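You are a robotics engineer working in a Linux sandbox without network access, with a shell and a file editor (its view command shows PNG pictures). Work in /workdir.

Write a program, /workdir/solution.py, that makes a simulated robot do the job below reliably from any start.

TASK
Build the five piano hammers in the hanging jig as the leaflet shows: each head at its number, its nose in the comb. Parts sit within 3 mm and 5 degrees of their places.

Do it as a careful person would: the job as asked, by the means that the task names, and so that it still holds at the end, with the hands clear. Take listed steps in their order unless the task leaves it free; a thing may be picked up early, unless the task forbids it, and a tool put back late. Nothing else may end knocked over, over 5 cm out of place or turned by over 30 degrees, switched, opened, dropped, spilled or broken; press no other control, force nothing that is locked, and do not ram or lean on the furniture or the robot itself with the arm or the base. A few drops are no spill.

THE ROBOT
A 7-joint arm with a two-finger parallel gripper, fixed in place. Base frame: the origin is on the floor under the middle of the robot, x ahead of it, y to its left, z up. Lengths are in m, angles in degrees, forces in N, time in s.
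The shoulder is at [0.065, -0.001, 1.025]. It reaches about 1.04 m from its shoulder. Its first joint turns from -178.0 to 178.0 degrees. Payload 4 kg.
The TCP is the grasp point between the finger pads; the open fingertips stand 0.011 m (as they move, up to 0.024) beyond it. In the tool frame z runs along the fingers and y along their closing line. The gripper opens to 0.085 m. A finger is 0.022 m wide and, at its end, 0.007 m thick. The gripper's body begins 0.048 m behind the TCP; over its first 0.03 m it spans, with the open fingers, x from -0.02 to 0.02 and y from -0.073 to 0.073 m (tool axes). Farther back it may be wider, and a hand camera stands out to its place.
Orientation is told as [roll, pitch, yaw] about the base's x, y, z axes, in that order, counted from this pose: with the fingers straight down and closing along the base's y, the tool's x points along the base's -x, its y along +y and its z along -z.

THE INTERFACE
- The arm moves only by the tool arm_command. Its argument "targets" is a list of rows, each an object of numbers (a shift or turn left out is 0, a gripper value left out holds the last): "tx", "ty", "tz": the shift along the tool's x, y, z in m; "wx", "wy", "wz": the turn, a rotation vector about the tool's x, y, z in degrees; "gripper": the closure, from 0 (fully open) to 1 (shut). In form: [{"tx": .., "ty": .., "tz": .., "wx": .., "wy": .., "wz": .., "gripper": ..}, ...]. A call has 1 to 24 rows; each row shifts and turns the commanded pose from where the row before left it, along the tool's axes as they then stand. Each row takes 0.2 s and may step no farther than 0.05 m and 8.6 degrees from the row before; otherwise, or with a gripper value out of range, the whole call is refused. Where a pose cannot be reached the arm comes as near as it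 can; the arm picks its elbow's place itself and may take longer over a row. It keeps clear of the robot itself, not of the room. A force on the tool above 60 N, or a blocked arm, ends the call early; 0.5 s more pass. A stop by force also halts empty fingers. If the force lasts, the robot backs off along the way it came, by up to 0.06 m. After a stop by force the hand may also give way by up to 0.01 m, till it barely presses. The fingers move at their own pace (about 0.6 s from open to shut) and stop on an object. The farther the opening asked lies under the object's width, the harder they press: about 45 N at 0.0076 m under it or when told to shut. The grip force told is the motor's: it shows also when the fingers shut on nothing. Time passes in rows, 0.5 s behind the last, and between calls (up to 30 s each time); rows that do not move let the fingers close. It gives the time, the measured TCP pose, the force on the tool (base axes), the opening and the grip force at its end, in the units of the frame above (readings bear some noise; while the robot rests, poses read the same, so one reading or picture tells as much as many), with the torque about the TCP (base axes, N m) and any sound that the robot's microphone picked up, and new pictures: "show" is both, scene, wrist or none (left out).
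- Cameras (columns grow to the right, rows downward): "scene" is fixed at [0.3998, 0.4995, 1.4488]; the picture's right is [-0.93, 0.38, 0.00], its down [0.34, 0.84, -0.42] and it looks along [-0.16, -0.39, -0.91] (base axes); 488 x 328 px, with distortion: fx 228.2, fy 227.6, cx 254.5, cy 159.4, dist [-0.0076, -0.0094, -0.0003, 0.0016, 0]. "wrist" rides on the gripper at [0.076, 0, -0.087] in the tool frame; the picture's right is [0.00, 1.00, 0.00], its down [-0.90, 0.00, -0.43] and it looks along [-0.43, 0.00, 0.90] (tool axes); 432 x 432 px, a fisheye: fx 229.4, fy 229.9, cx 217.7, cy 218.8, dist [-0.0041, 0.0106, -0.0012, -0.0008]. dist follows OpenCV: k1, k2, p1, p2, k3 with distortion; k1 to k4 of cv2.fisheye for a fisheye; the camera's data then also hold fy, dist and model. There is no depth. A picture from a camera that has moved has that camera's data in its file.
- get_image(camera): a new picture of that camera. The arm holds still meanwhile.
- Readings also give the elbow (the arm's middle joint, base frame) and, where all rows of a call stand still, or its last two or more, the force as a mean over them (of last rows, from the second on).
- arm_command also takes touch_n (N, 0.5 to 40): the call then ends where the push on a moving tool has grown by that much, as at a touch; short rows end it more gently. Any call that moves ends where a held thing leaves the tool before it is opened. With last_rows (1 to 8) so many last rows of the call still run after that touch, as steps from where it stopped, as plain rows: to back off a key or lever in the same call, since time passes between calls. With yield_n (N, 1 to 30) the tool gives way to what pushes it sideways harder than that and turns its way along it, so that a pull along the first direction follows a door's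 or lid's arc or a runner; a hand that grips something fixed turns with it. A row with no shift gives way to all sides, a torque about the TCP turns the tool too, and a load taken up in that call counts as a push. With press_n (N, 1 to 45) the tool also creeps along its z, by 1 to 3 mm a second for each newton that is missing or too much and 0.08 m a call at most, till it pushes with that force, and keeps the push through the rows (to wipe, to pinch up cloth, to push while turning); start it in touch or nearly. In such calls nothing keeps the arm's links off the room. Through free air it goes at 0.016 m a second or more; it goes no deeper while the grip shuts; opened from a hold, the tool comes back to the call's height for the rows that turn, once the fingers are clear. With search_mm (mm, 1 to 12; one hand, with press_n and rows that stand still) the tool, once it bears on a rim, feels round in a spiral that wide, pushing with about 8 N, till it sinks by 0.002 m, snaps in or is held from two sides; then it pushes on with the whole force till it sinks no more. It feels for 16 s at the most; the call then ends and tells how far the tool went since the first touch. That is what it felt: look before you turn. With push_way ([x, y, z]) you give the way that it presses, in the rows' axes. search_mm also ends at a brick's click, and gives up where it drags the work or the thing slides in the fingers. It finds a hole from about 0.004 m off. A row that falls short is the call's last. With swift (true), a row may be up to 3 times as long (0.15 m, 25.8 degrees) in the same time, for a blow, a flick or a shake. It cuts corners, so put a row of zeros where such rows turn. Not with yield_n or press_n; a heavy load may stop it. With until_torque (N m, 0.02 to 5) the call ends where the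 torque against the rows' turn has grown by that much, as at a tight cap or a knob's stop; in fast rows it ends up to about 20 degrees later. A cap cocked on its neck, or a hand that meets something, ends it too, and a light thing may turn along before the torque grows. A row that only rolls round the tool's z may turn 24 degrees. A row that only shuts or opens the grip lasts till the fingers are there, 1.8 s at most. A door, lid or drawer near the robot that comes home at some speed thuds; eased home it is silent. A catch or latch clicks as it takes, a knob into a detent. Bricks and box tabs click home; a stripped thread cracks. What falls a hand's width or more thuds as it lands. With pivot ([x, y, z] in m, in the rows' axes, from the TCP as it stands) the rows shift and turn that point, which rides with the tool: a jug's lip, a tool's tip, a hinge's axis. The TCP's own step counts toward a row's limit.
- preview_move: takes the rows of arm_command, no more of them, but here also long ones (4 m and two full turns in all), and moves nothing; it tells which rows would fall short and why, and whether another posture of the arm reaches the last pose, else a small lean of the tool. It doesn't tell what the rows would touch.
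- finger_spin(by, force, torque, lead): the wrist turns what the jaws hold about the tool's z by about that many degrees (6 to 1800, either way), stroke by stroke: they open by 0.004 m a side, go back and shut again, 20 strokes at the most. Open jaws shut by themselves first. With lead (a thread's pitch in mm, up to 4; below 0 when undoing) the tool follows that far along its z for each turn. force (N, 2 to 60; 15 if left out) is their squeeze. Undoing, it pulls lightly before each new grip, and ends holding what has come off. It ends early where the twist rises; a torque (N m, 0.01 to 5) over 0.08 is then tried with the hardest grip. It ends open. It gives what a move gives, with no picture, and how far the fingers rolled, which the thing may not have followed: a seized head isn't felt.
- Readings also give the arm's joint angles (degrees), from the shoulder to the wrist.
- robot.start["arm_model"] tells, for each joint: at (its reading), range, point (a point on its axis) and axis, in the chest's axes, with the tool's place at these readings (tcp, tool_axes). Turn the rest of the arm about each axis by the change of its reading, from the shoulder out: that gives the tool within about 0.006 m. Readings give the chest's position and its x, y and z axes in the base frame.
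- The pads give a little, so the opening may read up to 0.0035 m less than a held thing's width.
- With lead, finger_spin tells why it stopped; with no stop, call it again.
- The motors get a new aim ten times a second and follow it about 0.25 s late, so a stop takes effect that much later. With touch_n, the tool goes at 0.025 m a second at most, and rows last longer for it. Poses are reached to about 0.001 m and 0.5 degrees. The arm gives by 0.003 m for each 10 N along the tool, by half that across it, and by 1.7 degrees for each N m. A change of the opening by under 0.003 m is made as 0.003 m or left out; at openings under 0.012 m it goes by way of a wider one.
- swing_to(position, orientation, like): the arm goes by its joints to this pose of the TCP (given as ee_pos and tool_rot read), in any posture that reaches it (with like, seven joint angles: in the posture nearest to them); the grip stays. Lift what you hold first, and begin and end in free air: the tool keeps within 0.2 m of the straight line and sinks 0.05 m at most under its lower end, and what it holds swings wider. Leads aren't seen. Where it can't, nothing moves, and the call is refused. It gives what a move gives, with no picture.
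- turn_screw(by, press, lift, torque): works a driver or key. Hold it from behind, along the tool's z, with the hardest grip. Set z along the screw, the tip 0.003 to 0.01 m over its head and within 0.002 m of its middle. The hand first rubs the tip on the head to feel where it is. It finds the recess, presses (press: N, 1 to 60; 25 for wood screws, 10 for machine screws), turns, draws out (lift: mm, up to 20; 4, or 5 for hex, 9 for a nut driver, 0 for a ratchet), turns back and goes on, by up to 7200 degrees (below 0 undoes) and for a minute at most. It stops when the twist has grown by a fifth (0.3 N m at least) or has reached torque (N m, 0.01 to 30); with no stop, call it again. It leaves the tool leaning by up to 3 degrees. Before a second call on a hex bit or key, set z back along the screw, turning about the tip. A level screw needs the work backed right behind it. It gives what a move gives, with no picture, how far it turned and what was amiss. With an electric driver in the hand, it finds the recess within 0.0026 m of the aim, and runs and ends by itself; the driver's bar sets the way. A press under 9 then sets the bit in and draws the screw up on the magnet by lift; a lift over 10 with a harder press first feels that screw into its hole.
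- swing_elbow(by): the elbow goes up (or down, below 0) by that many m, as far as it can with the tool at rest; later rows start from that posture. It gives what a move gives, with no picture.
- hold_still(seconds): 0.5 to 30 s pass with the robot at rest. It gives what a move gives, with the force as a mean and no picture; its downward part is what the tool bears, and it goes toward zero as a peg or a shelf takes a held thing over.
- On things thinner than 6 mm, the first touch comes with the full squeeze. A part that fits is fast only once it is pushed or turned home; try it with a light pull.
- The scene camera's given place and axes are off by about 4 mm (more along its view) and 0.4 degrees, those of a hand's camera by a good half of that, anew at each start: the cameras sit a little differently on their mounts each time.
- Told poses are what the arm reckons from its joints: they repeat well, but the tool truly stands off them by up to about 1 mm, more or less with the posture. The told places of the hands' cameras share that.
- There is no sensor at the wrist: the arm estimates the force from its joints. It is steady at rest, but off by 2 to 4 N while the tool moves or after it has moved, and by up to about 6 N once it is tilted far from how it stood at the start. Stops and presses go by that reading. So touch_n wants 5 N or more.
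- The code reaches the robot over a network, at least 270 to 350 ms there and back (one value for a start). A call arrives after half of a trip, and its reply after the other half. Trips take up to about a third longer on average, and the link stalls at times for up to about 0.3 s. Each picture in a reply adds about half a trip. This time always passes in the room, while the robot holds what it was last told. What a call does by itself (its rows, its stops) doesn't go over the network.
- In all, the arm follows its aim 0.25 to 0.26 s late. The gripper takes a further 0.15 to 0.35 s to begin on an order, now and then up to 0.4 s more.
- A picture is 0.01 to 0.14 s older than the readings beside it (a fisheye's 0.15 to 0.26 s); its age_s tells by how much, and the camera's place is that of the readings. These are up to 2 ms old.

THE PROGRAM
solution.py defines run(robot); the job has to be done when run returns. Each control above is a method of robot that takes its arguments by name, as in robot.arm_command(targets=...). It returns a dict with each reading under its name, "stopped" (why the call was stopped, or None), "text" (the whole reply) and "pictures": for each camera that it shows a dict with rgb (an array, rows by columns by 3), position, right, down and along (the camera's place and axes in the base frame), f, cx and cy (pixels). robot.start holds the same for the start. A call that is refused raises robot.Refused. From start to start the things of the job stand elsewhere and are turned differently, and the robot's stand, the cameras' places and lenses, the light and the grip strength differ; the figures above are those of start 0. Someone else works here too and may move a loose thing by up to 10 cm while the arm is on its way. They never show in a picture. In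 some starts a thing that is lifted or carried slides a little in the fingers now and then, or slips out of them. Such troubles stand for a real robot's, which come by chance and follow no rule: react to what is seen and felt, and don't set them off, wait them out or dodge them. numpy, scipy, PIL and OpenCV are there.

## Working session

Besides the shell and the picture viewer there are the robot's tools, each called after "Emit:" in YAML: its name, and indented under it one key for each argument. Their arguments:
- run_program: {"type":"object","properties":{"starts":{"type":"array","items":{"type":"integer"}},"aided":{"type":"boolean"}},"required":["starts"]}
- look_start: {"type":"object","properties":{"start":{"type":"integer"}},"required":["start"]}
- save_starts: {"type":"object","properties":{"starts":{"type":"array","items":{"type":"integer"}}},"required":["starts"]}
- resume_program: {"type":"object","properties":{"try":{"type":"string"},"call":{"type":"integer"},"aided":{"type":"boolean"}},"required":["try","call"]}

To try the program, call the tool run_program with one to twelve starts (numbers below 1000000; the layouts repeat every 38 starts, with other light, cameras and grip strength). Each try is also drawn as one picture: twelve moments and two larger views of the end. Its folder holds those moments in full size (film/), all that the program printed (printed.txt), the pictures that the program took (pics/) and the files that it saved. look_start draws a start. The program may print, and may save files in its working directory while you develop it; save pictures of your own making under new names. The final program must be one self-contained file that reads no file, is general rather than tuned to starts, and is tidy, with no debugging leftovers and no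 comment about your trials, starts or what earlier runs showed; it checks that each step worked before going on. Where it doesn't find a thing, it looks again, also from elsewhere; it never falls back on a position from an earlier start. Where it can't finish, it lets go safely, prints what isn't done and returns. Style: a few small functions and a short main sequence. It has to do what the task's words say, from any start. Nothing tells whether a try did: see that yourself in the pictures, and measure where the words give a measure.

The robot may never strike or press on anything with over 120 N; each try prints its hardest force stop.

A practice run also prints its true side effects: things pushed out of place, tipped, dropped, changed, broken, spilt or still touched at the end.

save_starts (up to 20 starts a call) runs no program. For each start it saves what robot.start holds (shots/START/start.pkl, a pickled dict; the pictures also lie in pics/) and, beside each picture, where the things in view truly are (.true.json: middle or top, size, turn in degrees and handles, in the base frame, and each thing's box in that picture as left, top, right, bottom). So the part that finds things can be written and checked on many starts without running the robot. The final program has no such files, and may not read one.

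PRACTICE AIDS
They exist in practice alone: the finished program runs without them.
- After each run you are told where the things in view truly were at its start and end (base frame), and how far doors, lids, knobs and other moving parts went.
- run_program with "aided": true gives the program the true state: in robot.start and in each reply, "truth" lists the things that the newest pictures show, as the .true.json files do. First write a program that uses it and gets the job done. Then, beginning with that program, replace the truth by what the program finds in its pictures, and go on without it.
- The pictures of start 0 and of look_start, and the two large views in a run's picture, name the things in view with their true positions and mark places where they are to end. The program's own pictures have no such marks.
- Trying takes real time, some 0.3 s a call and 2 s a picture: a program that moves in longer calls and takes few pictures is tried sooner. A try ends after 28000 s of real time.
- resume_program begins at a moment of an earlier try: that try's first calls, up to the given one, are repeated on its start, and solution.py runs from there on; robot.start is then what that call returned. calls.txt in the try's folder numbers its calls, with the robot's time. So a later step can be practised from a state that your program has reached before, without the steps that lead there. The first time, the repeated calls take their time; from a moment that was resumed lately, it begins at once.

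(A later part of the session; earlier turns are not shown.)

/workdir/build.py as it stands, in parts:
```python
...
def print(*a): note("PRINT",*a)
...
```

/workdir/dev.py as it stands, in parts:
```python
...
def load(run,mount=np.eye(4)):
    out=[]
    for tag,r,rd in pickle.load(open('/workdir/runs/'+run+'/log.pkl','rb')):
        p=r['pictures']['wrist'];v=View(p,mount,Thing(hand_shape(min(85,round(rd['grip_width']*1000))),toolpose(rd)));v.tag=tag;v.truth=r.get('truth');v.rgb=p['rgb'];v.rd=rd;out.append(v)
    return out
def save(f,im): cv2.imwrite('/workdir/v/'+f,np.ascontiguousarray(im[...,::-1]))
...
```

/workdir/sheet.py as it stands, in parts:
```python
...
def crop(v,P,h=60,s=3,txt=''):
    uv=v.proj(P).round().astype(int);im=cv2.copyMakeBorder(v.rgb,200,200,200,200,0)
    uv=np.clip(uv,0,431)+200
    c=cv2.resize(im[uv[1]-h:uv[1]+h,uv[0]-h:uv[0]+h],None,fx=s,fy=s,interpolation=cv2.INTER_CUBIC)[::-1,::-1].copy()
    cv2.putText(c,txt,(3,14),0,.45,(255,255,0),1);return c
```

Emit:
run_program:
  starts: [340563,994908,159176,415002,683554]

```text
start 340563: the program ran to its end; ended at 2058 s after 978 calls; force stops 0; side effects: none; picture: runs/025_start340563/film.png
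truly, at the start (base frame, m): hammer butt middle [0.363, 0.094, 0.758], turned 161.0 degrees; hammer shank middle [0.355, 0.366, 0.803], turned -95.0 degrees; hammer head middle [0.551, -0.038, 0.778], turned -171.0 degrees; hammer butt middle [0.642, 0.3, 0.758], turned -72.0 degrees; hammer shank middle [0.395, 0.363, 0.803], turned -95.0 degrees; hammer head middle [0.368, -0.125, 0.754], turned -113.0 degrees; hammer butt middle [0.378, 0.193, 0.758], turned -179.0 degrees; hammer shank middle [0.435, 0.359, 0.803], turned -95.0 degrees; hammer head middle [0.595, -0.031, 0.778], turned -171.0 degrees; hammer butt middle [0.428, 0.513, 0.758], turned 166.0 degrees; hammer shank middle [0.475, 0.356, 0.803], turned -95.0 degrees; hammer head middle [0.464, -0.052, 0.778], turned -171.0 degrees; hammer butt middle [0.551, 0.43, 0.758], turned -171.0 degrees; hammer shank middle [0.515, 0.352, 0.803], turned -95.0 degrees; hammer head middle [0.508, -0.045, 0.778], turned -171.0 degrees; peg board middle [0.507, -0.044, 0.761], turned -81.0 degrees
truly, at the end (base frame, m): hammer butt middle [0.467, 0.212, 0.774], turned -90.0 degrees; hammer shank middle [0.481, 0.086, 0.835], turned -45.0 degrees; hammer head middle [0.504, 0.255, 0.888], turned -90.0 degrees; hammer butt middle [0.467, 0.086, 0.774], turned -90.0 degrees; hammer shank middle [0.481, 0.128, 0.835], turned 31.0 degrees; hammer head middle [0.504, 0.212, 0.888], turned -91.0 degrees; hammer butt middle [0.467, 0.254, 0.774], turned -90.0 degrees; hammer shank middle [0.481, 0.17, 0.835], turned 4.0 degrees; hammer head middle [0.504, 0.17, 0.888], turned -90.0 degrees; hammer butt middle [0.467, 0.128, 0.774], turned -90.0 degrees; hammer shank middle [0.481, 0.212, 0.835], turned 30.0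 degrees; hammer head middle [0.504, 0.128, 0.888], turned -90.0 degrees; hammer butt middle [0.467, 0.17, 0.774], turned -90.0 degrees; hammer shank middle [0.481, 0.254, 0.835], turned 31.0 degrees; hammer head middle [0.504, 0.086, 0.888], turned -90.0 degrees; peg board middle [0.508, -0.043, 0.761], turned -81.0 degrees
Looking again, because the shank slipped out of the fingers.
Looking again, because the shank 88 may not have stayed in its place.
All five hammers stand in the jig.

start 994908: the program ran to its end; ended at 1719 s after 808 calls; force stops 0; side effects: none; picture: runs/025_start994908/film.png
truly, at the start (base frame, m): hammer butt middle [0.29, 0.503, 0.758], turned -66.0 degrees; hammer shank middle [0.306, 0.387, 0.803], turned -81.0 degrees; hammer head middle [0.538, -0.096, 0.756], turned 149.0 degrees; hammer butt middle [0.648, 0.416, 0.758], turned -2.0 degrees; hammer shank middle [0.346, 0.393, 0.803], turned -81.0 degrees; hammer head middle [0.258, -0.036, 0.752], turned -73.0 degrees; hammer butt middle [0.425, 0.207, 0.758], turned 40.0 degrees; hammer shank middle [0.385, 0.4, 0.803], turned -81.0 degrees; hammer head middle [0.504, 0.004, 0.778], turned -180.0 degrees; hammer butt middle [0.483, 0.498, 0.758], turned -58.0 degrees; hammer shank middle [0.425, 0.406, 0.803], turned -81.0 degrees; hammer head middle [0.372, 0.003, 0.778], turned -180.0 degrees; hammer butt middle [0.619, 0.177, 0.758], turned -119.0 degrees; hammer shank middle [0.464, 0.412, 0.803], turned -81.0 degrees; hammer head middle [0.416, 0.004, 0.778], turned -180.0 degrees; shank block middle [0.385, 0.4, 0.754], turned -81.0 degrees
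truly, at the end (base frame, m): hammer butt middle [0.467, 0.178, 0.774], turned -90.0 degrees; hammer shank middle [0.481, 0.136, 0.836], turned 29.0 degrees; hammer head middle [0.504, 0.304, 0.888], turned -90.0 degrees; hammer butt middle [0.467, 0.262, 0.774], turned -90.0 degrees; hammer shank middle [0.481, 0.178, 0.836], turned 30.0 degrees; hammer head middle [0.504, 0.263, 0.888], turned -90.0 degrees; hammer butt middle [0.467, 0.304, 0.774], turned -90.0 degrees; hammer head middle [0.504, 0.219, 0.888], turned -89.0 degrees; hammer butt middle [0.467, 0.22, 0.774], turned -90.0 degrees; hammer head middle [0.504, 0.178, 0.888], turned -90.0 degrees; hammer butt middle [0.467, 0.136, 0.774], turned -90.0 degrees; hammer shank middle [0.481, 0.304, 0.835], turned -30.0 degrees; hammer head middle [0.504, 0.137, 0.888], turned -90.0 degrees; peg board middle [0.417, 0.006, 0.761], turned -90.0 degrees; shank block middle [0.385, 0.399, 0.754], turned -81.0 degrees; soft pedal middle [0.441, -0.174, 0.748], turned -90.0 degrees
All five hammers stand in the jig.

start 159176: the program ran to its end; ended at 1645 s after 855 calls; force stops 0; side effects: none; picture: runs/025_start159176/film.png
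truly, at the start (base frame, m): hammer butt middle [0.378, 0.359, 0.758], turned 54.0 degrees; hammer shank middle [0.406, 0.44, 0.803], turned -77.0 degrees; hammer head middle [0.542, 0.042, 0.756], turned 47.0 degrees; hammer butt middle [0.329, 0.488, 0.758], turned -74.0 degrees; hammer shank middle [0.445, 0.449, 0.803], turned -77.0 degrees; hammer head middle [0.318, 0.177, 0.754], turned 132.0 degrees; hammer butt middle [0.575, 0.325, 0.758], turned 16.0 degrees; hammer shank middle [0.484, 0.459, 0.803], turned -77.0 degrees; hammer head middle [0.516, -0.017, 0.778], turned 150.0 degrees; hammer butt middle [0.374, 0.285, 0.758], turned 160.0 degrees; hammer shank middle [0.522, 0.468, 0.803], turned -77.0 degrees; hammer head middle [0.402, 0.049, 0.778], turned 150.0 degrees; hammer butt middle [0.233, 0.546, 0.758], turned 4.0 degrees; hammer shank middle [0.561, 0.477, 0.803], turned -77.0 degrees; hammer head middle [0.44, 0.027, 0.778], turned 150.0 degrees
truly, at the end (base frame, m): hammer butt middle [0.417, 0.312, 0.774], turned -90.0 degrees; hammer shank middle [0.431, 0.354, 0.835], turned -30.0 degrees; hammer head middle [0.454, 0.353, 0.888], turned -90.0 degrees; hammer butt middle [0.417, 0.228, 0.774], turned -90.0 degrees; hammer head middle [0.454, 0.313, 0.888], turned -90.0 degrees; hammer butt middle [0.417, 0.27, 0.774], turned -90.0 degrees; hammer head middle [0.454, 0.27, 0.888], turned -90.0 degrees; hammer butt middle [0.417, 0.354, 0.774], turned -90.0 degrees; hammer shank middle [0.431, 0.228, 0.836], turned 30.0 degrees; hammer head middle [0.454, 0.229, 0.888], turned -90.0 degrees; hammer butt middle [0.417, 0.186, 0.774], turned -90.0 degrees; hammer shank middle [0.431, 0.186, 0.836], turned 30.0 degrees; hammer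 head middle [0.454, 0.186, 0.888], turned -90.0 degrees; peg board middle [0.441, 0.028, 0.761], turned -120.0 degrees; soft pedal middle [0.391, -0.125, 0.748], turned -90.0 degrees; shank block middle [0.483, 0.458, 0.754], turned -77.0 degrees
All five hammers stand in the jig.

start 415002: the program ran to its end; ended at 1665 s after 792 calls; force stops 0; side effects: none; picture: runs/025_start415002/film.png
truly, at the start (base frame, m): hammer butt middle [0.318, 0.114, 0.758], turned 69.0 degrees; hammer shank middle [0.428, 0.323, 0.803], turned -107.0 degrees; hammer head middle [0.464, -0.209, 0.756], turned -65.0 degrees; hammer butt middle [0.299, 0.348, 0.758], turned 16.0 degrees; hammer shank middle [0.466, 0.311, 0.803], turned -107.0 degrees; hammer head middle [0.33, -0.217, 0.754], turned -29.0 degrees; hammer butt middle [0.364, 0.193, 0.758], turned 99.0 degrees; hammer shank middle [0.504, 0.299, 0.803], turned -107.0 degrees; hammer head middle [0.508, -0.11, 0.778], turned 176.0 degrees; hammer butt middle [0.366, 0.303, 0.758], turned 5.0 degrees; hammer shank middle [0.542, 0.287, 0.803], turned -107.0 degrees; hammer head middle [0.376, -0.1, 0.778], turned 176.0 degrees; hammer butt middle [0.593, 0.192, 0.758], turned -88.0 degrees; hammer shank middle [0.581, 0.275, 0.803], turned -107.0 degrees; hammer head middle [0.42, -0.103, 0.778], turned 175.0 degrees; peg board middle [0.42, -0.101, 0.761], turned -95.0 degrees
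truly, at the end (base frame, m): hammer butt middle [0.417, 0.162, 0.774], turned -90.0 degrees; hammer shank middle [0.431, 0.036, 0.835], turned -61.0 degrees; hammer head middle [0.454, 0.205, 0.888], turned -90.0 degrees; hammer butt middle [0.417, 0.078, 0.774], turned -90.0 degrees; hammer shank middle [0.431, 0.12, 0.835], turned 30.0 degrees; hammer head middle [0.454, 0.162, 0.888], turned -90.0 degrees; hammer butt middle [0.417, 0.204, 0.774], turned -90.0 degrees; hammer shank middle [0.431, 0.204, 0.835], turned 30.0 degrees; hammer head middle [0.454, 0.121, 0.888], turned -89.0 degrees; hammer butt middle [0.417, 0.12, 0.774], turned -90.0 degrees; hammer shank middle [0.431, 0.162, 0.835], turned 31.0 degrees; hammer head middle [0.454, 0.079, 0.888], turned -90.0 degrees; hammer butt middle [0.417, 0.036, 0.774], turned -90.0 degrees; hammer shank middle [0.431, 0.079, 0.836], turned -61.0 degrees; hammer head middle [0.454, 0.036, 0.888], turned -90.0 degrees; peg board middle [0.418, -0.101, 0.761], turned -94.0 degrees
All five hammers stand in the jig.

start 683554: the program ran to its end; ended at 1934 s after 936 calls; force stops 0; side effects: none; picture: runs/025_start683554/film.png
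truly, at the start (base frame, m): hammer butt middle [0.304, 0.121, 0.758], turned -4.0 degrees; hammer shank middle [0.413, 0.292, 0.803], turned -116.0 degrees; hammer head middle [0.617, -0.235, 0.778], turned -173.0 degrees; hammer butt middle [0.302, 0.225, 0.758], turned 153.0 degrees; hammer shank middle [0.449, 0.275, 0.803], turned -116.0 degrees; hammer head middle [0.336, -0.086, 0.754], turned 148.0 degrees; hammer butt middle [0.698, 0.177, 0.758], turned 112.0 degrees; hammer shank middle [0.484, 0.257, 0.803], turned -116.0 degrees; hammer head middle [0.661, -0.229, 0.778], turned -173.0 degrees; hammer butt middle [0.6, 0.139, 0.758], turned -72.0 degrees; hammer shank middle [0.52, 0.239, 0.803], turned -116.0 degrees; hammer head middle [0.53, -0.247, 0.778], turned -173.0 degrees; hammer butt middle [0.675, 0.099, 0.758], turned 176.0 degrees; hammer shank middle [0.556, 0.221, 0.803], turned -116.0 degrees; hammer head middle [0.574, -0.241, 0.778], turned -173.0 degrees; shank block middle [0.484, 0.257, 0.754], turned -116.0 degrees
truly, at the end (base frame, m): hammer butt middle [0.467, 0.062, 0.774], turned -90.0 degrees; hammer shank middle [0.481, -0.064, 0.836], turned -1.0 degrees; hammer head middle [0.504, 0.104, 0.888], turned -91.0 degrees; hammer butt middle [0.467, -0.022, 0.774], turned -90.0 degrees; hammer shank middle [0.481, -0.022, 0.836], turned -1.0 degrees; hammer head middle [0.504, 0.062, 0.888], turned -91.0 degrees; hammer butt middle [0.467, 0.02, 0.774], turned -90.0 degrees; hammer shank middle [0.481, 0.02, 0.835], turned -61.0 degrees; hammer head middle [0.504, 0.02, 0.888], turned -90.0 degrees; hammer butt middle [0.467, -0.064, 0.774], turned -90.0 degrees; hammer shank middle [0.481, 0.063, 0.835], turned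 -61.0 degrees; hammer head middle [0.504, -0.022, 0.888], turned -90.0 degrees; hammer butt middle [0.467, 0.104, 0.774], turned -90.0 degrees; hammer head middle [0.504, -0.064, 0.888], turned -89.0 degrees; peg board middle [0.571, -0.239, 0.761], turned -82.0 degrees; soft pedal middle [0.441, -0.374, 0.748], turned -90.0 degrees
Looking again, because the shank slipped out of the fingers.
Looking again, because the head 1 has slid too far in the fingers.
All five hammers stand in the jig.
```

```bash
cd /workdir && cat > mont2.py <<'E'
import sys,glob
from PIL import Image
runs=sorted(glob.glob('runs/%s'%sys.argv[1]))
W=Image.new('RGB',(432*3,432*2))
for i,r in enumerate(runs[:6]):
    p=sorted(glob.glob(r+'/pics/*wrist.png'),key=lambda f:int(f.split('/')[-1].split('_')[0]))
    W.paste(Image.open(p[int(sys.argv[2])]).convert('RGB'),(432*(i%3),432*(i//3)));print(r,len(p))
W.save('v/a.png')
E
python mont2.py '025*' -2; ls runs/025_start340563 | head
```

```text
runs/025_start159176 219
runs/025_start340563 257
runs/025_start415002 202
runs/025_start683554 252
runs/025_start994908 209
calls.txt
film
film.png
pics
printed.txt
solution.py
```

View /workdir/v/a.png

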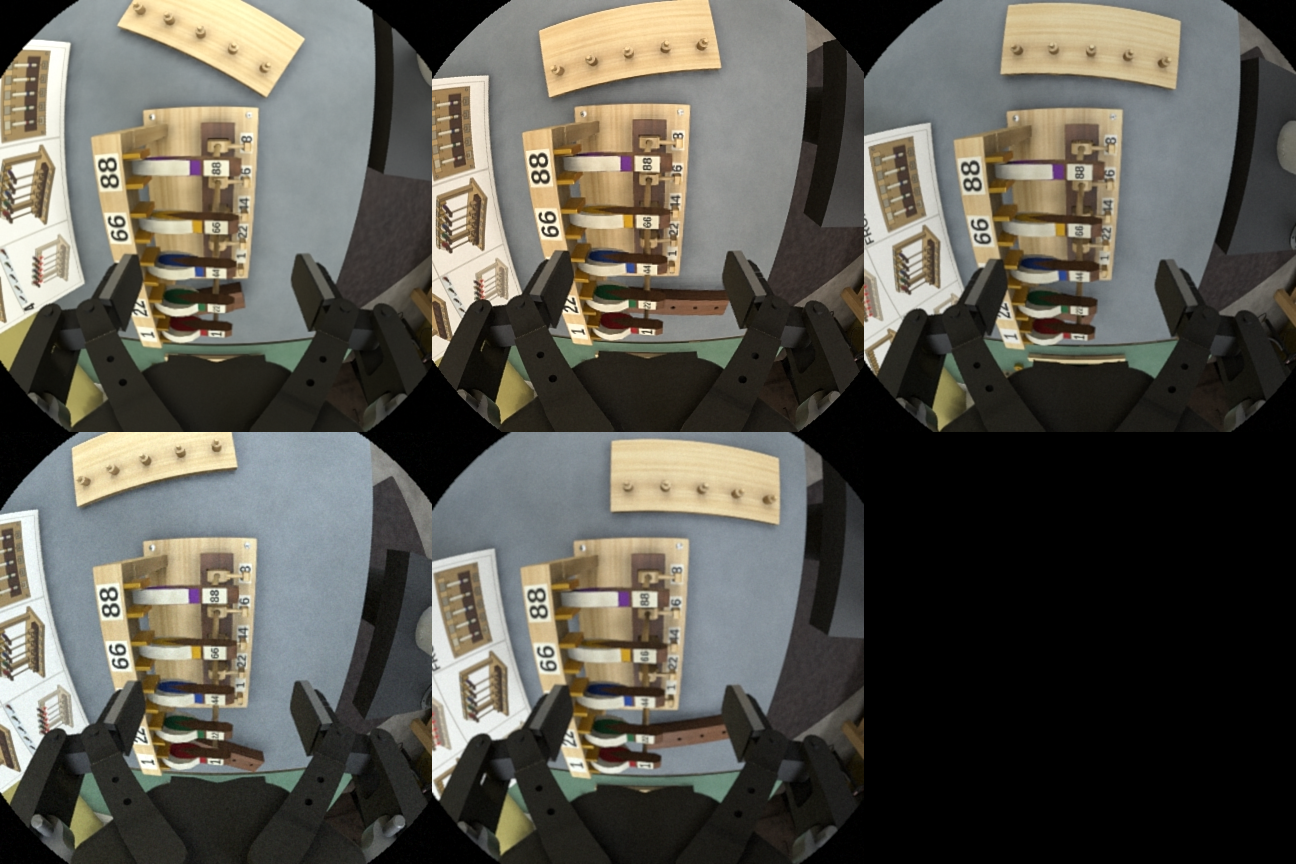

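Emit:
run_program:
  starts: [51631,76954,862168,562913,99702]

```text
start 51631: the program ran to its end; ended at 1833 s after 856 calls; force stops 0; side effects: none; picture: runs/026_start51631/film.png
truly, at the start (base frame, m): hammer butt middle [0.241, -0.523, 0.758], turned 131.0 degrees; hammer shank middle [0.226, -0.273, 0.803], turned -174.0 degrees; hammer head middle [-0.08, -0.378, 0.752], turned 16.0 degrees; hammer butt middle [0.022, -0.318, 0.758], turned -37.0 degrees; hammer shank middle [0.23, -0.313, 0.803], turned -174.0 degrees; hammer head middle [-0.059, -0.255, 0.754], turned -168.0 degrees; hammer butt middle [0.33, -0.193, 0.758], turned -103.0 degrees; hammer shank middle [0.235, -0.352, 0.803], turned -174.0 degrees; hammer head middle [-0.175, -0.456, 0.778], turned 95.0 degrees; hammer butt middle [0.089, -0.284, 0.758], turned 37.0 degrees; hammer shank middle [0.239, -0.392, 0.803], turned -174.0 degrees; hammer head middle [-0.188, -0.324, 0.778], turned 95.0 degrees; hammer butt middle [0.326, -0.431, 0.758], turned -21.0 degrees; hammer shank middle [0.244, -0.432, 0.803], turned -174.0 degrees; hammer head middle [-0.184, -0.368, 0.778], turned 95.0 degrees; treble key block middle [0.527, -0.362, 0.784], turned -180.0 degrees
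truly, at the end (base frame, m): hammer butt middle [0.07, -0.367, 0.774], turned 180.0 degrees; hammer shank middle [-0.014, -0.381, 0.836], turned -90.0 degrees; hammer head middle [0.155, -0.404, 0.888], turned 180.0 degrees; hammer butt middle [0.154, -0.367, 0.774], turned -180.0 degrees; hammer shank middle [0.028, -0.381, 0.835], turned -91.0 degrees; hammer head middle [0.112, -0.404, 0.888], turned 180.0 degrees; hammer butt middle [-0.014, -0.367, 0.774], turned -180.0 degrees; hammer shank middle [0.112, -0.381, 0.835], turned -150.0 degrees; hammer head middle [0.071, -0.404, 0.888], turned -180.0 degrees; hammer butt middle [0.112, -0.367, 0.774], turned -180.0 degrees; hammer shank middle [0.155, -0.381, 0.835], turned -150.0 degrees; hammer head middle [0.028, -0.404, 0.888], turned 180.0 degrees; hammer butt middle [0.028, -0.367, 0.774], turned 180.0 degrees; hammer shank middle [0.071, -0.381, 0.835], turned -150.0 degrees; hammer head middle [-0.013, -0.404, 0.889], turned -180.0 degrees; peg board middle [-0.181, -0.368, 0.761], turned -174.0 degrees
Looking again, because the head 1 did not stay as it was put.
All five hammers stand in the jig.

start 76954: the program ran to its end; ended at 1575 s after 774 calls; force stops 0; side effects: none; picture: runs/026_start76954/film.png
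truly, at the start (base frame, m): hammer butt middle [0.318, 0.115, 0.758], turned 69.0 degrees; hammer shank middle [0.428, 0.323, 0.803], turned -107.0 degrees; hammer head middle [0.464, -0.209, 0.756], turned -65.0 degrees; hammer butt middle [0.299, 0.348, 0.758], turned 17.0 degrees; hammer shank middle [0.466, 0.311, 0.803], turned -107.0 degrees; hammer head middle [0.33, -0.217, 0.754], turned -29.0 degrees; hammer butt middle [0.364, 0.193, 0.758], turned 99.0 degrees; hammer shank middle [0.504, 0.299, 0.803], turned -107.0 degrees; hammer head middle [0.508, -0.11, 0.778], turned 176.0 degrees; hammer butt middle [0.366, 0.303, 0.758], turned 5.0 degrees; hammer shank middle [0.542, 0.288, 0.803], turned -107.0 degrees; hammer head middle [0.376, -0.099, 0.778], turned 176.0 degrees; hammer butt middle [0.593, 0.193, 0.758], turned -88.0 degrees; hammer shank middle [0.581, 0.276, 0.803], turned -107.0 degrees; hammer head middle [0.42, -0.103, 0.778], turned 175.0 degrees; shank block middle [0.504, 0.299, 0.754], turned -107.0 degrees
truly, at the end (base frame, m): hammer butt middle [0.417, 0.162, 0.774], turned -90.0 degrees; hammer shank middle [0.431, 0.036, 0.836], turned 120.0 degrees; hammer head middle [0.454, 0.204, 0.888], turned -90.0 degrees; hammer butt middle [0.417, 0.078, 0.774], turned -90.0 degrees; hammer shank middle [0.431, 0.12, 0.835], turned -149.0 degrees; hammer head middle [0.454, 0.162, 0.888], turned -90.0 degrees; hammer butt middle [0.417, 0.204, 0.774], turned -90.0 degrees; hammer shank middle [0.431, 0.204, 0.835], turned -150.0 degrees; hammer head middle [0.454, 0.12, 0.888], turned -90.0 degrees; hammer butt middle [0.417, 0.12, 0.774], turned -90.0 degrees; hammer shank middle [0.431, 0.162, 0.835], turned -150.0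 degrees; hammer head middle [0.454, 0.078, 0.888], turned -90.0 degrees; hammer butt middle [0.417, 0.036, 0.774], turned -90.0 degrees; hammer shank middle [0.431, 0.078, 0.836], turned 120.0 degrees; hammer head middle [0.454, 0.036, 0.888], turned -90.0 degrees; peg board middle [0.418, -0.101, 0.761], turned -94.0 degrees
All five hammers stand in the jig.

start 862168: the program ran to its end; ended at 2568 s after 1043 calls; force stops 0; side effects: none; picture: runs/026_start862168/film.png
truly, at the start (base frame, m): hammer butt middle [0.452, -0.366, 0.758], turned 10.0 degrees; hammer shank middle [0.364, -0.338, 0.803], turned -169.0 degrees; hammer head middle [0.038, -0.401, 0.757], turned 75.0 degrees; hammer butt middle [0.145, -0.304, 0.758], turned -121.0 degrees; hammer shank middle [0.372, -0.377, 0.803], turned -169.0 degrees; hammer head middle [-0.13, -0.287, 0.754], turned 10.0 degrees; hammer butt middle [0.219, -0.308, 0.758], turned -27.0 degrees; hammer shank middle [0.379, -0.416, 0.803], turned -169.0 degrees; hammer head middle [-0.062, -0.458, 0.778], turned 90.0 degrees; hammer butt middle [0.494, -0.4, 0.758], turned 177.0 degrees; hammer shank middle [0.386, -0.455, 0.803], turned -169.0 degrees; hammer head middle [-0.062, -0.326, 0.778], turned 90.0 degrees; hammer butt middle [0.203, -0.526, 0.758], turned -175.0 degrees; hammer shank middle [0.394, -0.495, 0.803], turned -169.0 degrees; hammer head middle [-0.062, -0.37, 0.778], turned 90.0 degrees; peg board middle [-0.06, -0.37, 0.761], turned 180.0 degrees
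truly, at the end (base frame, m): hammer butt middle [0.17, -0.367, 0.774], turned -180.0 degrees; hammer shank middle [0.212, -0.38, 0.835], turned -60.0 degrees; hammer head middle [-0.076, -0.569, 0.756], turned -150.0 degrees; hammer butt middle [0.254, -0.367, 0.774], turned -180.0 degrees; hammer shank middle [0.254, -0.38, 0.835], turned -60.0 degrees; hammer head middle [-0.13, -0.287, 0.754], turned 10.0 degrees; hammer butt middle [0.212, -0.367, 0.774], turned -180.0 degrees; hammer shank middle [0.17, -0.38, 0.835], turned -59.0 degrees; hammer head middle [-0.062, -0.458, 0.778], turned 90.0 degrees; hammer butt middle [0.128, -0.367, 0.774], turned -180.0 degrees; hammer shank middle [0.128, -0.38, 0.835], turned -150.0 degrees; hammer head middle [-0.062, -0.326, 0.778], turned 90.0 degrees; hammer butt middle [0.086, -0.367, 0.774], turned -180.0 degrees; hammer shank middle [0.086, -0.38, 0.835], turned -149.0 degrees; hammer head middle [-0.062, -0.37, 0.778], turned 90.0 degrees; peg board middle [-0.06, -0.37, 0.761], turned 180.0 degrees
Looking again, because the head 1 slipped out of the fingers.
Looking again, because the head 1 did not stay as it was put.
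Looking again, because the head 1 did not stay as it was put.
Looking again, because the head 1 slipped out of the fingers.
Looking again, because the head 1 did not stay as it was put.
Looking again, because no part for head 1 is within reach.
Looking again, because no part for head 1 is within reach.
Not done: head 1, head 22, head 44, head 66, head 88

start 562913: the program ran to its end; ended at 1543 s after 777 calls; force stops 0; side effects: none; picture: runs/026_start562913/film.png
truly, at the start (base frame, m): hammer butt middle [0.397, -0.414, 0.758], turned -85.0 degrees; hammer shank middle [0.322, -0.364, 0.803], turned 175.0 degrees; hammer head middle [-0.134, -0.439, 0.778], turned 84.0 degrees; hammer butt middle [0.312, -0.611, 0.758], turned -21.0 degrees; hammer shank middle [0.319, -0.403, 0.803], turned 175.0 degrees; hammer head middle [-0.072, -0.236, 0.754], turned 93.0 degrees; hammer butt middle [0.412, -0.519, 0.758], turned 75.0 degrees; hammer shank middle [0.315, -0.443, 0.803], turned 175.0 degrees; hammer head middle [-0.138, -0.482, 0.778], turned 84.0 degrees; hammer butt middle [0.076, -0.335, 0.758], turned 159.0 degrees; hammer shank middle [0.312, -0.483, 0.803], turned 175.0 degrees; hammer head middle [-0.125, -0.351, 0.778], turned 84.0 degrees; hammer butt middle [0.241, -0.368, 0.758], turned -46.0 degrees; hammer head middle [-0.129, -0.395, 0.778], turned 84.0 degrees; peg board middle [-0.128, -0.395, 0.761], turned 174.0 degrees; soft pedal middle [-0.275, -0.391, 0.748], turned 180.0 degrees
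truly, at the end (base frame, m): hammer butt middle [0.078, -0.417, 0.774], turned -180.0 degrees; hammer shank middle [0.036, -0.431, 0.836], turned -90.0 degrees; hammer head middle [0.204, -0.454, 0.888], turned 179.0 degrees; hammer butt middle [0.12, -0.417, 0.774], turned -180.0 degrees; hammer shank middle [0.078, -0.431, 0.836], turned -150.0 degrees; hammer head middle [0.161, -0.454, 0.888], turned -180.0 degrees; hammer butt middle [0.036, -0.417, 0.774], turned 180.0 degrees; hammer head middle [0.121, -0.454, 0.888], turned 180.0 degrees; hammer butt middle [0.204, -0.417, 0.774], turned -180.0 degrees; hammer shank middle [0.204, -0.431, 0.835], turned -60.0 degrees; hammer head middle [0.079, -0.454, 0.888], turned 180.0 degrees; hammer butt middle [0.162, -0.417, 0.774], turned 180.0 degrees; hammer head middle [0.036, -0.454, 0.888], turned -179.0 degrees; peg board middle [-0.127, -0.394, 0.761], turned 174.0 degrees; soft pedal middle [-0.275, -0.391, 0.748], turned 180.0 degrees; shank block middle [0.315, -0.443, 0.754], turned 175.0 degrees
All five hammers stand in the jig.

start 99702: the program ran to its end; ended at 1501 s after 771 calls; force stops 0; side effects: none; picture: runs/026_start99702/film.png
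truly, at the start (base frame, m): hammer butt middle [0.304, 0.528, 0.758], turned -158.0 degrees; hammer shank middle [0.341, 0.445, 0.803], turned -89.0 degrees; hammer head middle [0.561, -0.011, 0.76], turned -169.0 degrees; hammer butt middle [0.292, 0.27, 0.758], turned 13.0 degrees; hammer shank middle [0.381, 0.446, 0.803], turned -89.0 degrees; hammer head middle [0.362, -0.014, 0.758], turned 126.0 degrees; hammer butt middle [0.566, 0.462, 0.758], turned -36.0 degrees; hammer shank middle [0.421, 0.447, 0.803], turned -89.0 degrees; hammer head middle [0.577, 0.072, 0.778], turned -162.0 degrees; hammer butt middle [0.565, 0.526, 0.758], turned -71.0 degrees; hammer shank middle [0.46, 0.448, 0.803], turned -89.0 degrees; hammer head middle [0.451, 0.032, 0.778], turned -162.0 degrees; hammer butt middle [0.625, 0.447, 0.758], turned 1.0 degrees; hammer shank middle [0.5, 0.449, 0.803], turned -89.0 degrees; hammer head middle [0.493, 0.045, 0.778], turned -163.0 degrees
truly, at the end (base frame, m): hammer butt middle [0.417, 0.186, 0.774], turned -90.0 degrees; hammer shank middle [0.431, 0.186, 0.835], turned -150.0 degrees; hammer head middle [0.454, 0.355, 0.888], turned -91.0 degrees; hammer butt middle [0.417, 0.354, 0.774], turned -90.0 degrees; hammer shank middle [0.431, 0.228, 0.835], turned -149.0 degrees; hammer head middle [0.454, 0.312, 0.888], turned -90.0 degrees; hammer butt middle [0.417, 0.312, 0.774], turned -90.0 degrees; hammer head middle [0.454, 0.27, 0.888], turned -90.0 degrees; hammer butt middle [0.417, 0.228, 0.774], turned -90.0 degrees; hammer shank middle [0.431, 0.355, 0.835], turned 150.0 degrees; hammer head middle [0.454, 0.229, 0.888], turned -90.0 degrees; hammer butt middle [0.417, 0.27, 0.774], turned -90.0 degrees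; hammer head middle [0.454, 0.186, 0.888], turned -89.0 degrees; peg board middle [0.493, 0.047, 0.761], turned -72.0 degrees; shank block middle [0.421, 0.448, 0.754], turned -89.0 degrees; soft pedal middle [0.391, -0.124, 0.748], turned -90.0 degrees
All five hammers stand in the jig.
```

```bash
cd /workdir && md5sum solution.py final_025.py && cat runs/026_start862168/printed.txt && head -5 runs/026_start862168/calls.txt | cut -c1-220 && wc -l runs/026_start862168/calls.txt && ls runs/026_start862168/pics | head -6 && python mont2.py '026*' -2
```

```text
36cc7244052fb8df97122558082706a3  solution.py
36cc7244052fb8df97122558082706a3  final_025.py
Looking again, because the head 1 slipped out of the fingers.
Looking again, because the head 1 did not stay as it was put.
Looking again, because the head 1 did not stay as it was put.
Looking again, because the head 1 slipped out of the fingers.
Looking again, because the head 1 did not stay as it was put.
Looking again, because no part for head 1 is within reach.
Looking again, because no part for head 1 is within reach.
Not done: head 1, head 22, head 44, head 66, head 88
1 1.3 s arm_command
2 2.9 s arm_command
3 10.0 s swing_to
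4 17.3 s swing_to
5 18.7 s arm_command
1043 runs/026_start862168/calls.txt
000_scene.json
000_scene.png
000_wrist.json
000_wrist.png
007_wrist.json
007_wrist.png
runs/026_start51631 224
runs/026_start562913 200
runs/026_start76954 198
runs/026_start862168 278
runs/026_start99702 201
```

View /workdir/runs/026_start862168/film.png

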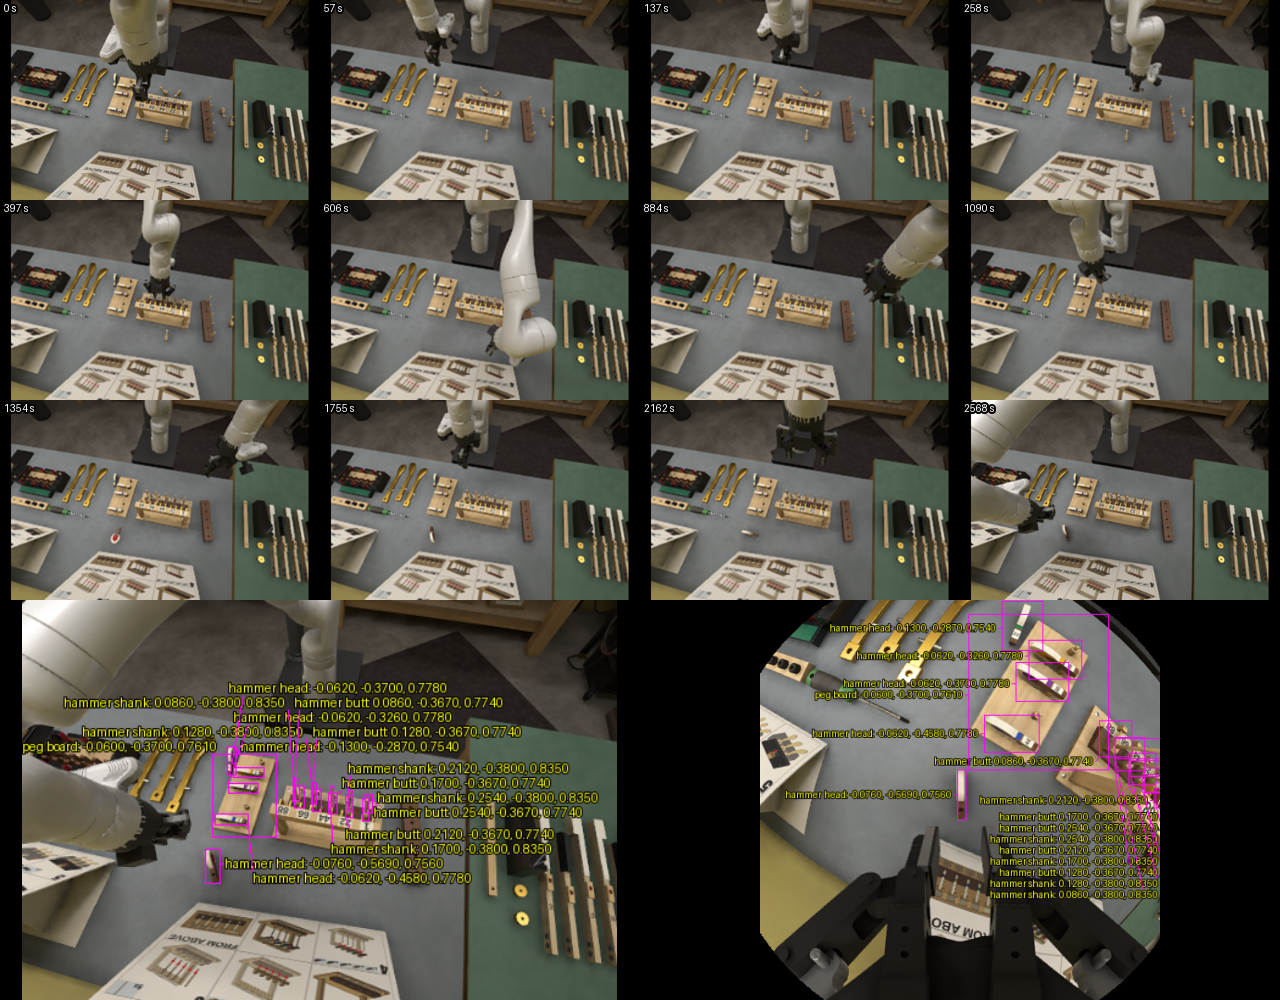

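```bash
cd /workdir && export OMP_NUM_THREADS=1 && cat runs/026_start862168/pics/007_wrist.json | tr -d ' \n' | cut -c1-600; echo; sed -n '520,523p' runs/026_start862168/calls.txt; python - <<'E'
import glob,json,numpy as np
out=[]
for f in sorted(glob.glob('runs/026_start862168/pics/*wrist.json'),key=lambda f:int(f.split('/')[-1].split('_')[0])):
    k=int(f.split('/')[-1].split('_')[0]);j=json.load(open(f));p=np.array(j['position'])*1000
    if k>490 and p[2]<975 : out.append('%d(%d,%d,%d)'%(k,*p))
print(' '.join(out))
E
```

```text
{"position":[0.106,-0.3335,1.2364],"right":[0.8793,-0.4764,-0.0073],"down":[-0.4279,-0.7963,0.4276],"along":[-0.2095,-0.3728,-0.904],"f":229.4,"cx":217.7,"cy":218.8,"fy":229.9,"dist":[-0.0041,0.0106,-0.0012,-0.0008],"model":"fisheye","age_s":0.241}

520 1122.5 s arm_command
521 1124.1 s arm_command
522 1125.7 s arm_command
523 1127.5 s arm_command
585(-20,-323,921) 586(-44,-343,919) 587(2,-304,921) 598(-22,-473,909) 599(-52,-470,908) 600(8,-476,909) 615(-22,-473,915) 616(-52,-471,915) 617(7,-476,914) 623(10,-571,920) 624(13,-542,921) 666(14,-569,921) 679(-14,-447,855) 680(-44,-447,854) 696(-15,-446,855) 697(-44,-446,856) 735(83,-565,911) 736(83,-534,910) 737(84,-595,910) 748(-93,-490,912) 749(-120,-504,910) 750(-68,-473,911) 766(-94,-490,912) 767(-119,-505,912) 768(-68,-474,912) 806(-74,-516,910) 807(-101,-532,910) 808(-49,-502,910) 820(14,-518,911) 821(-11,-533,910) 822(40,-502,910) 831(15,-519,919) 832(-10,-534,918) 833(40,-504,919) 842(8,-553,934) 843(-6,-526,934) 844(26,-571,934) 854(158,-567,830) 855(157,-598,831) 871(159,-569,821) 877(-86,-561,967) 878(-87,-562,832) 879(-89,-590,831) 880(-85,-532,832) 922(67,-570,920) 934(-59,-446,855) 935(-90,-447,855) 936(-29,-449,855) 953(-59,-445,852) 954(-89,-445,851) 955(-29,-445,853) 992(-138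,-564,916) 993(-138,-595,917) 994(-137,-534,917) 1006(-46,-530,916) 1007(-62,-505,917) 1008(-31,-555,917) 1024(-46,-530,918) 1025(-60,-503,918) 1026(-31,-556,917) 1059(-44,-567,918) 1064(-119,-492,918) 1067(-195,-568,917) 1070(-119,-643,918) 1075(-56,-531,922) 1076(-71,-506,922) 1077(-41,-557,922) 1089(-109,-506,923) 1090(-138,-519,922) 1091(-85,-490,922) 1108(-113,-503,921) 1109(-140,-517,921) 1110(-87,-487,921)
```

View /workdir/v/a.png

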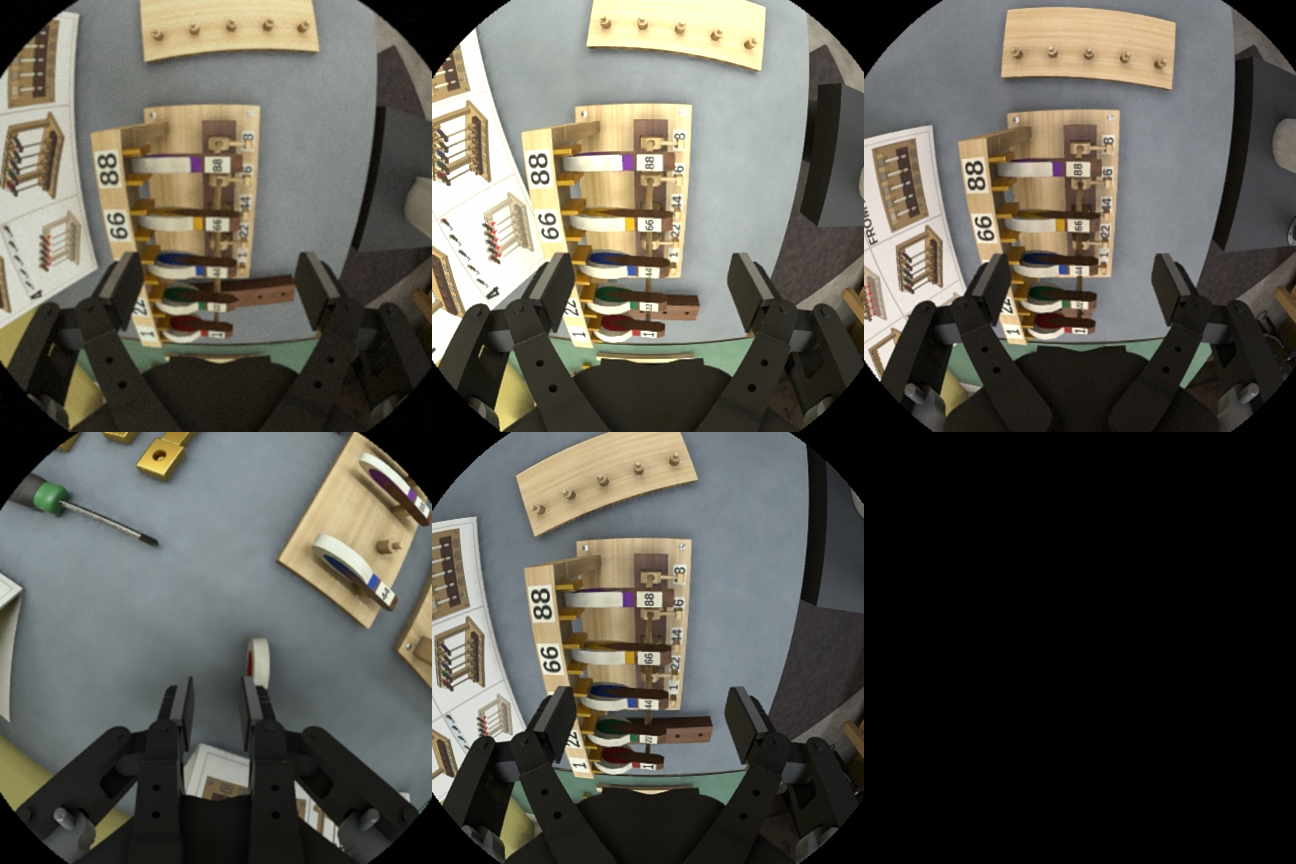

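```bash
cd /workdir && python - <<'E'
from PIL import Image,ImageDraw
ks=[585,598,615,623,666,679,696,735,748,766,806,820,831,842,854,871,878,922,934,953,992,1006,1024,1059,1064,1075,1089,1108]
W=Image.new('RGB',(7*200,4*220))
for i,k in enumerate(ks):
    im=Image.open('runs/026_start862168/pics/%03d_wrist.png'%k).convert('RGB').crop((118,130,318,350));ImageDraw.Draw(im).text((3,3),str(k),fill=(255,255,0));W.paste(im,(200*(i%7),220*(i//7)))
W.save('v/a.png')
E
```

```text
(no output)
```

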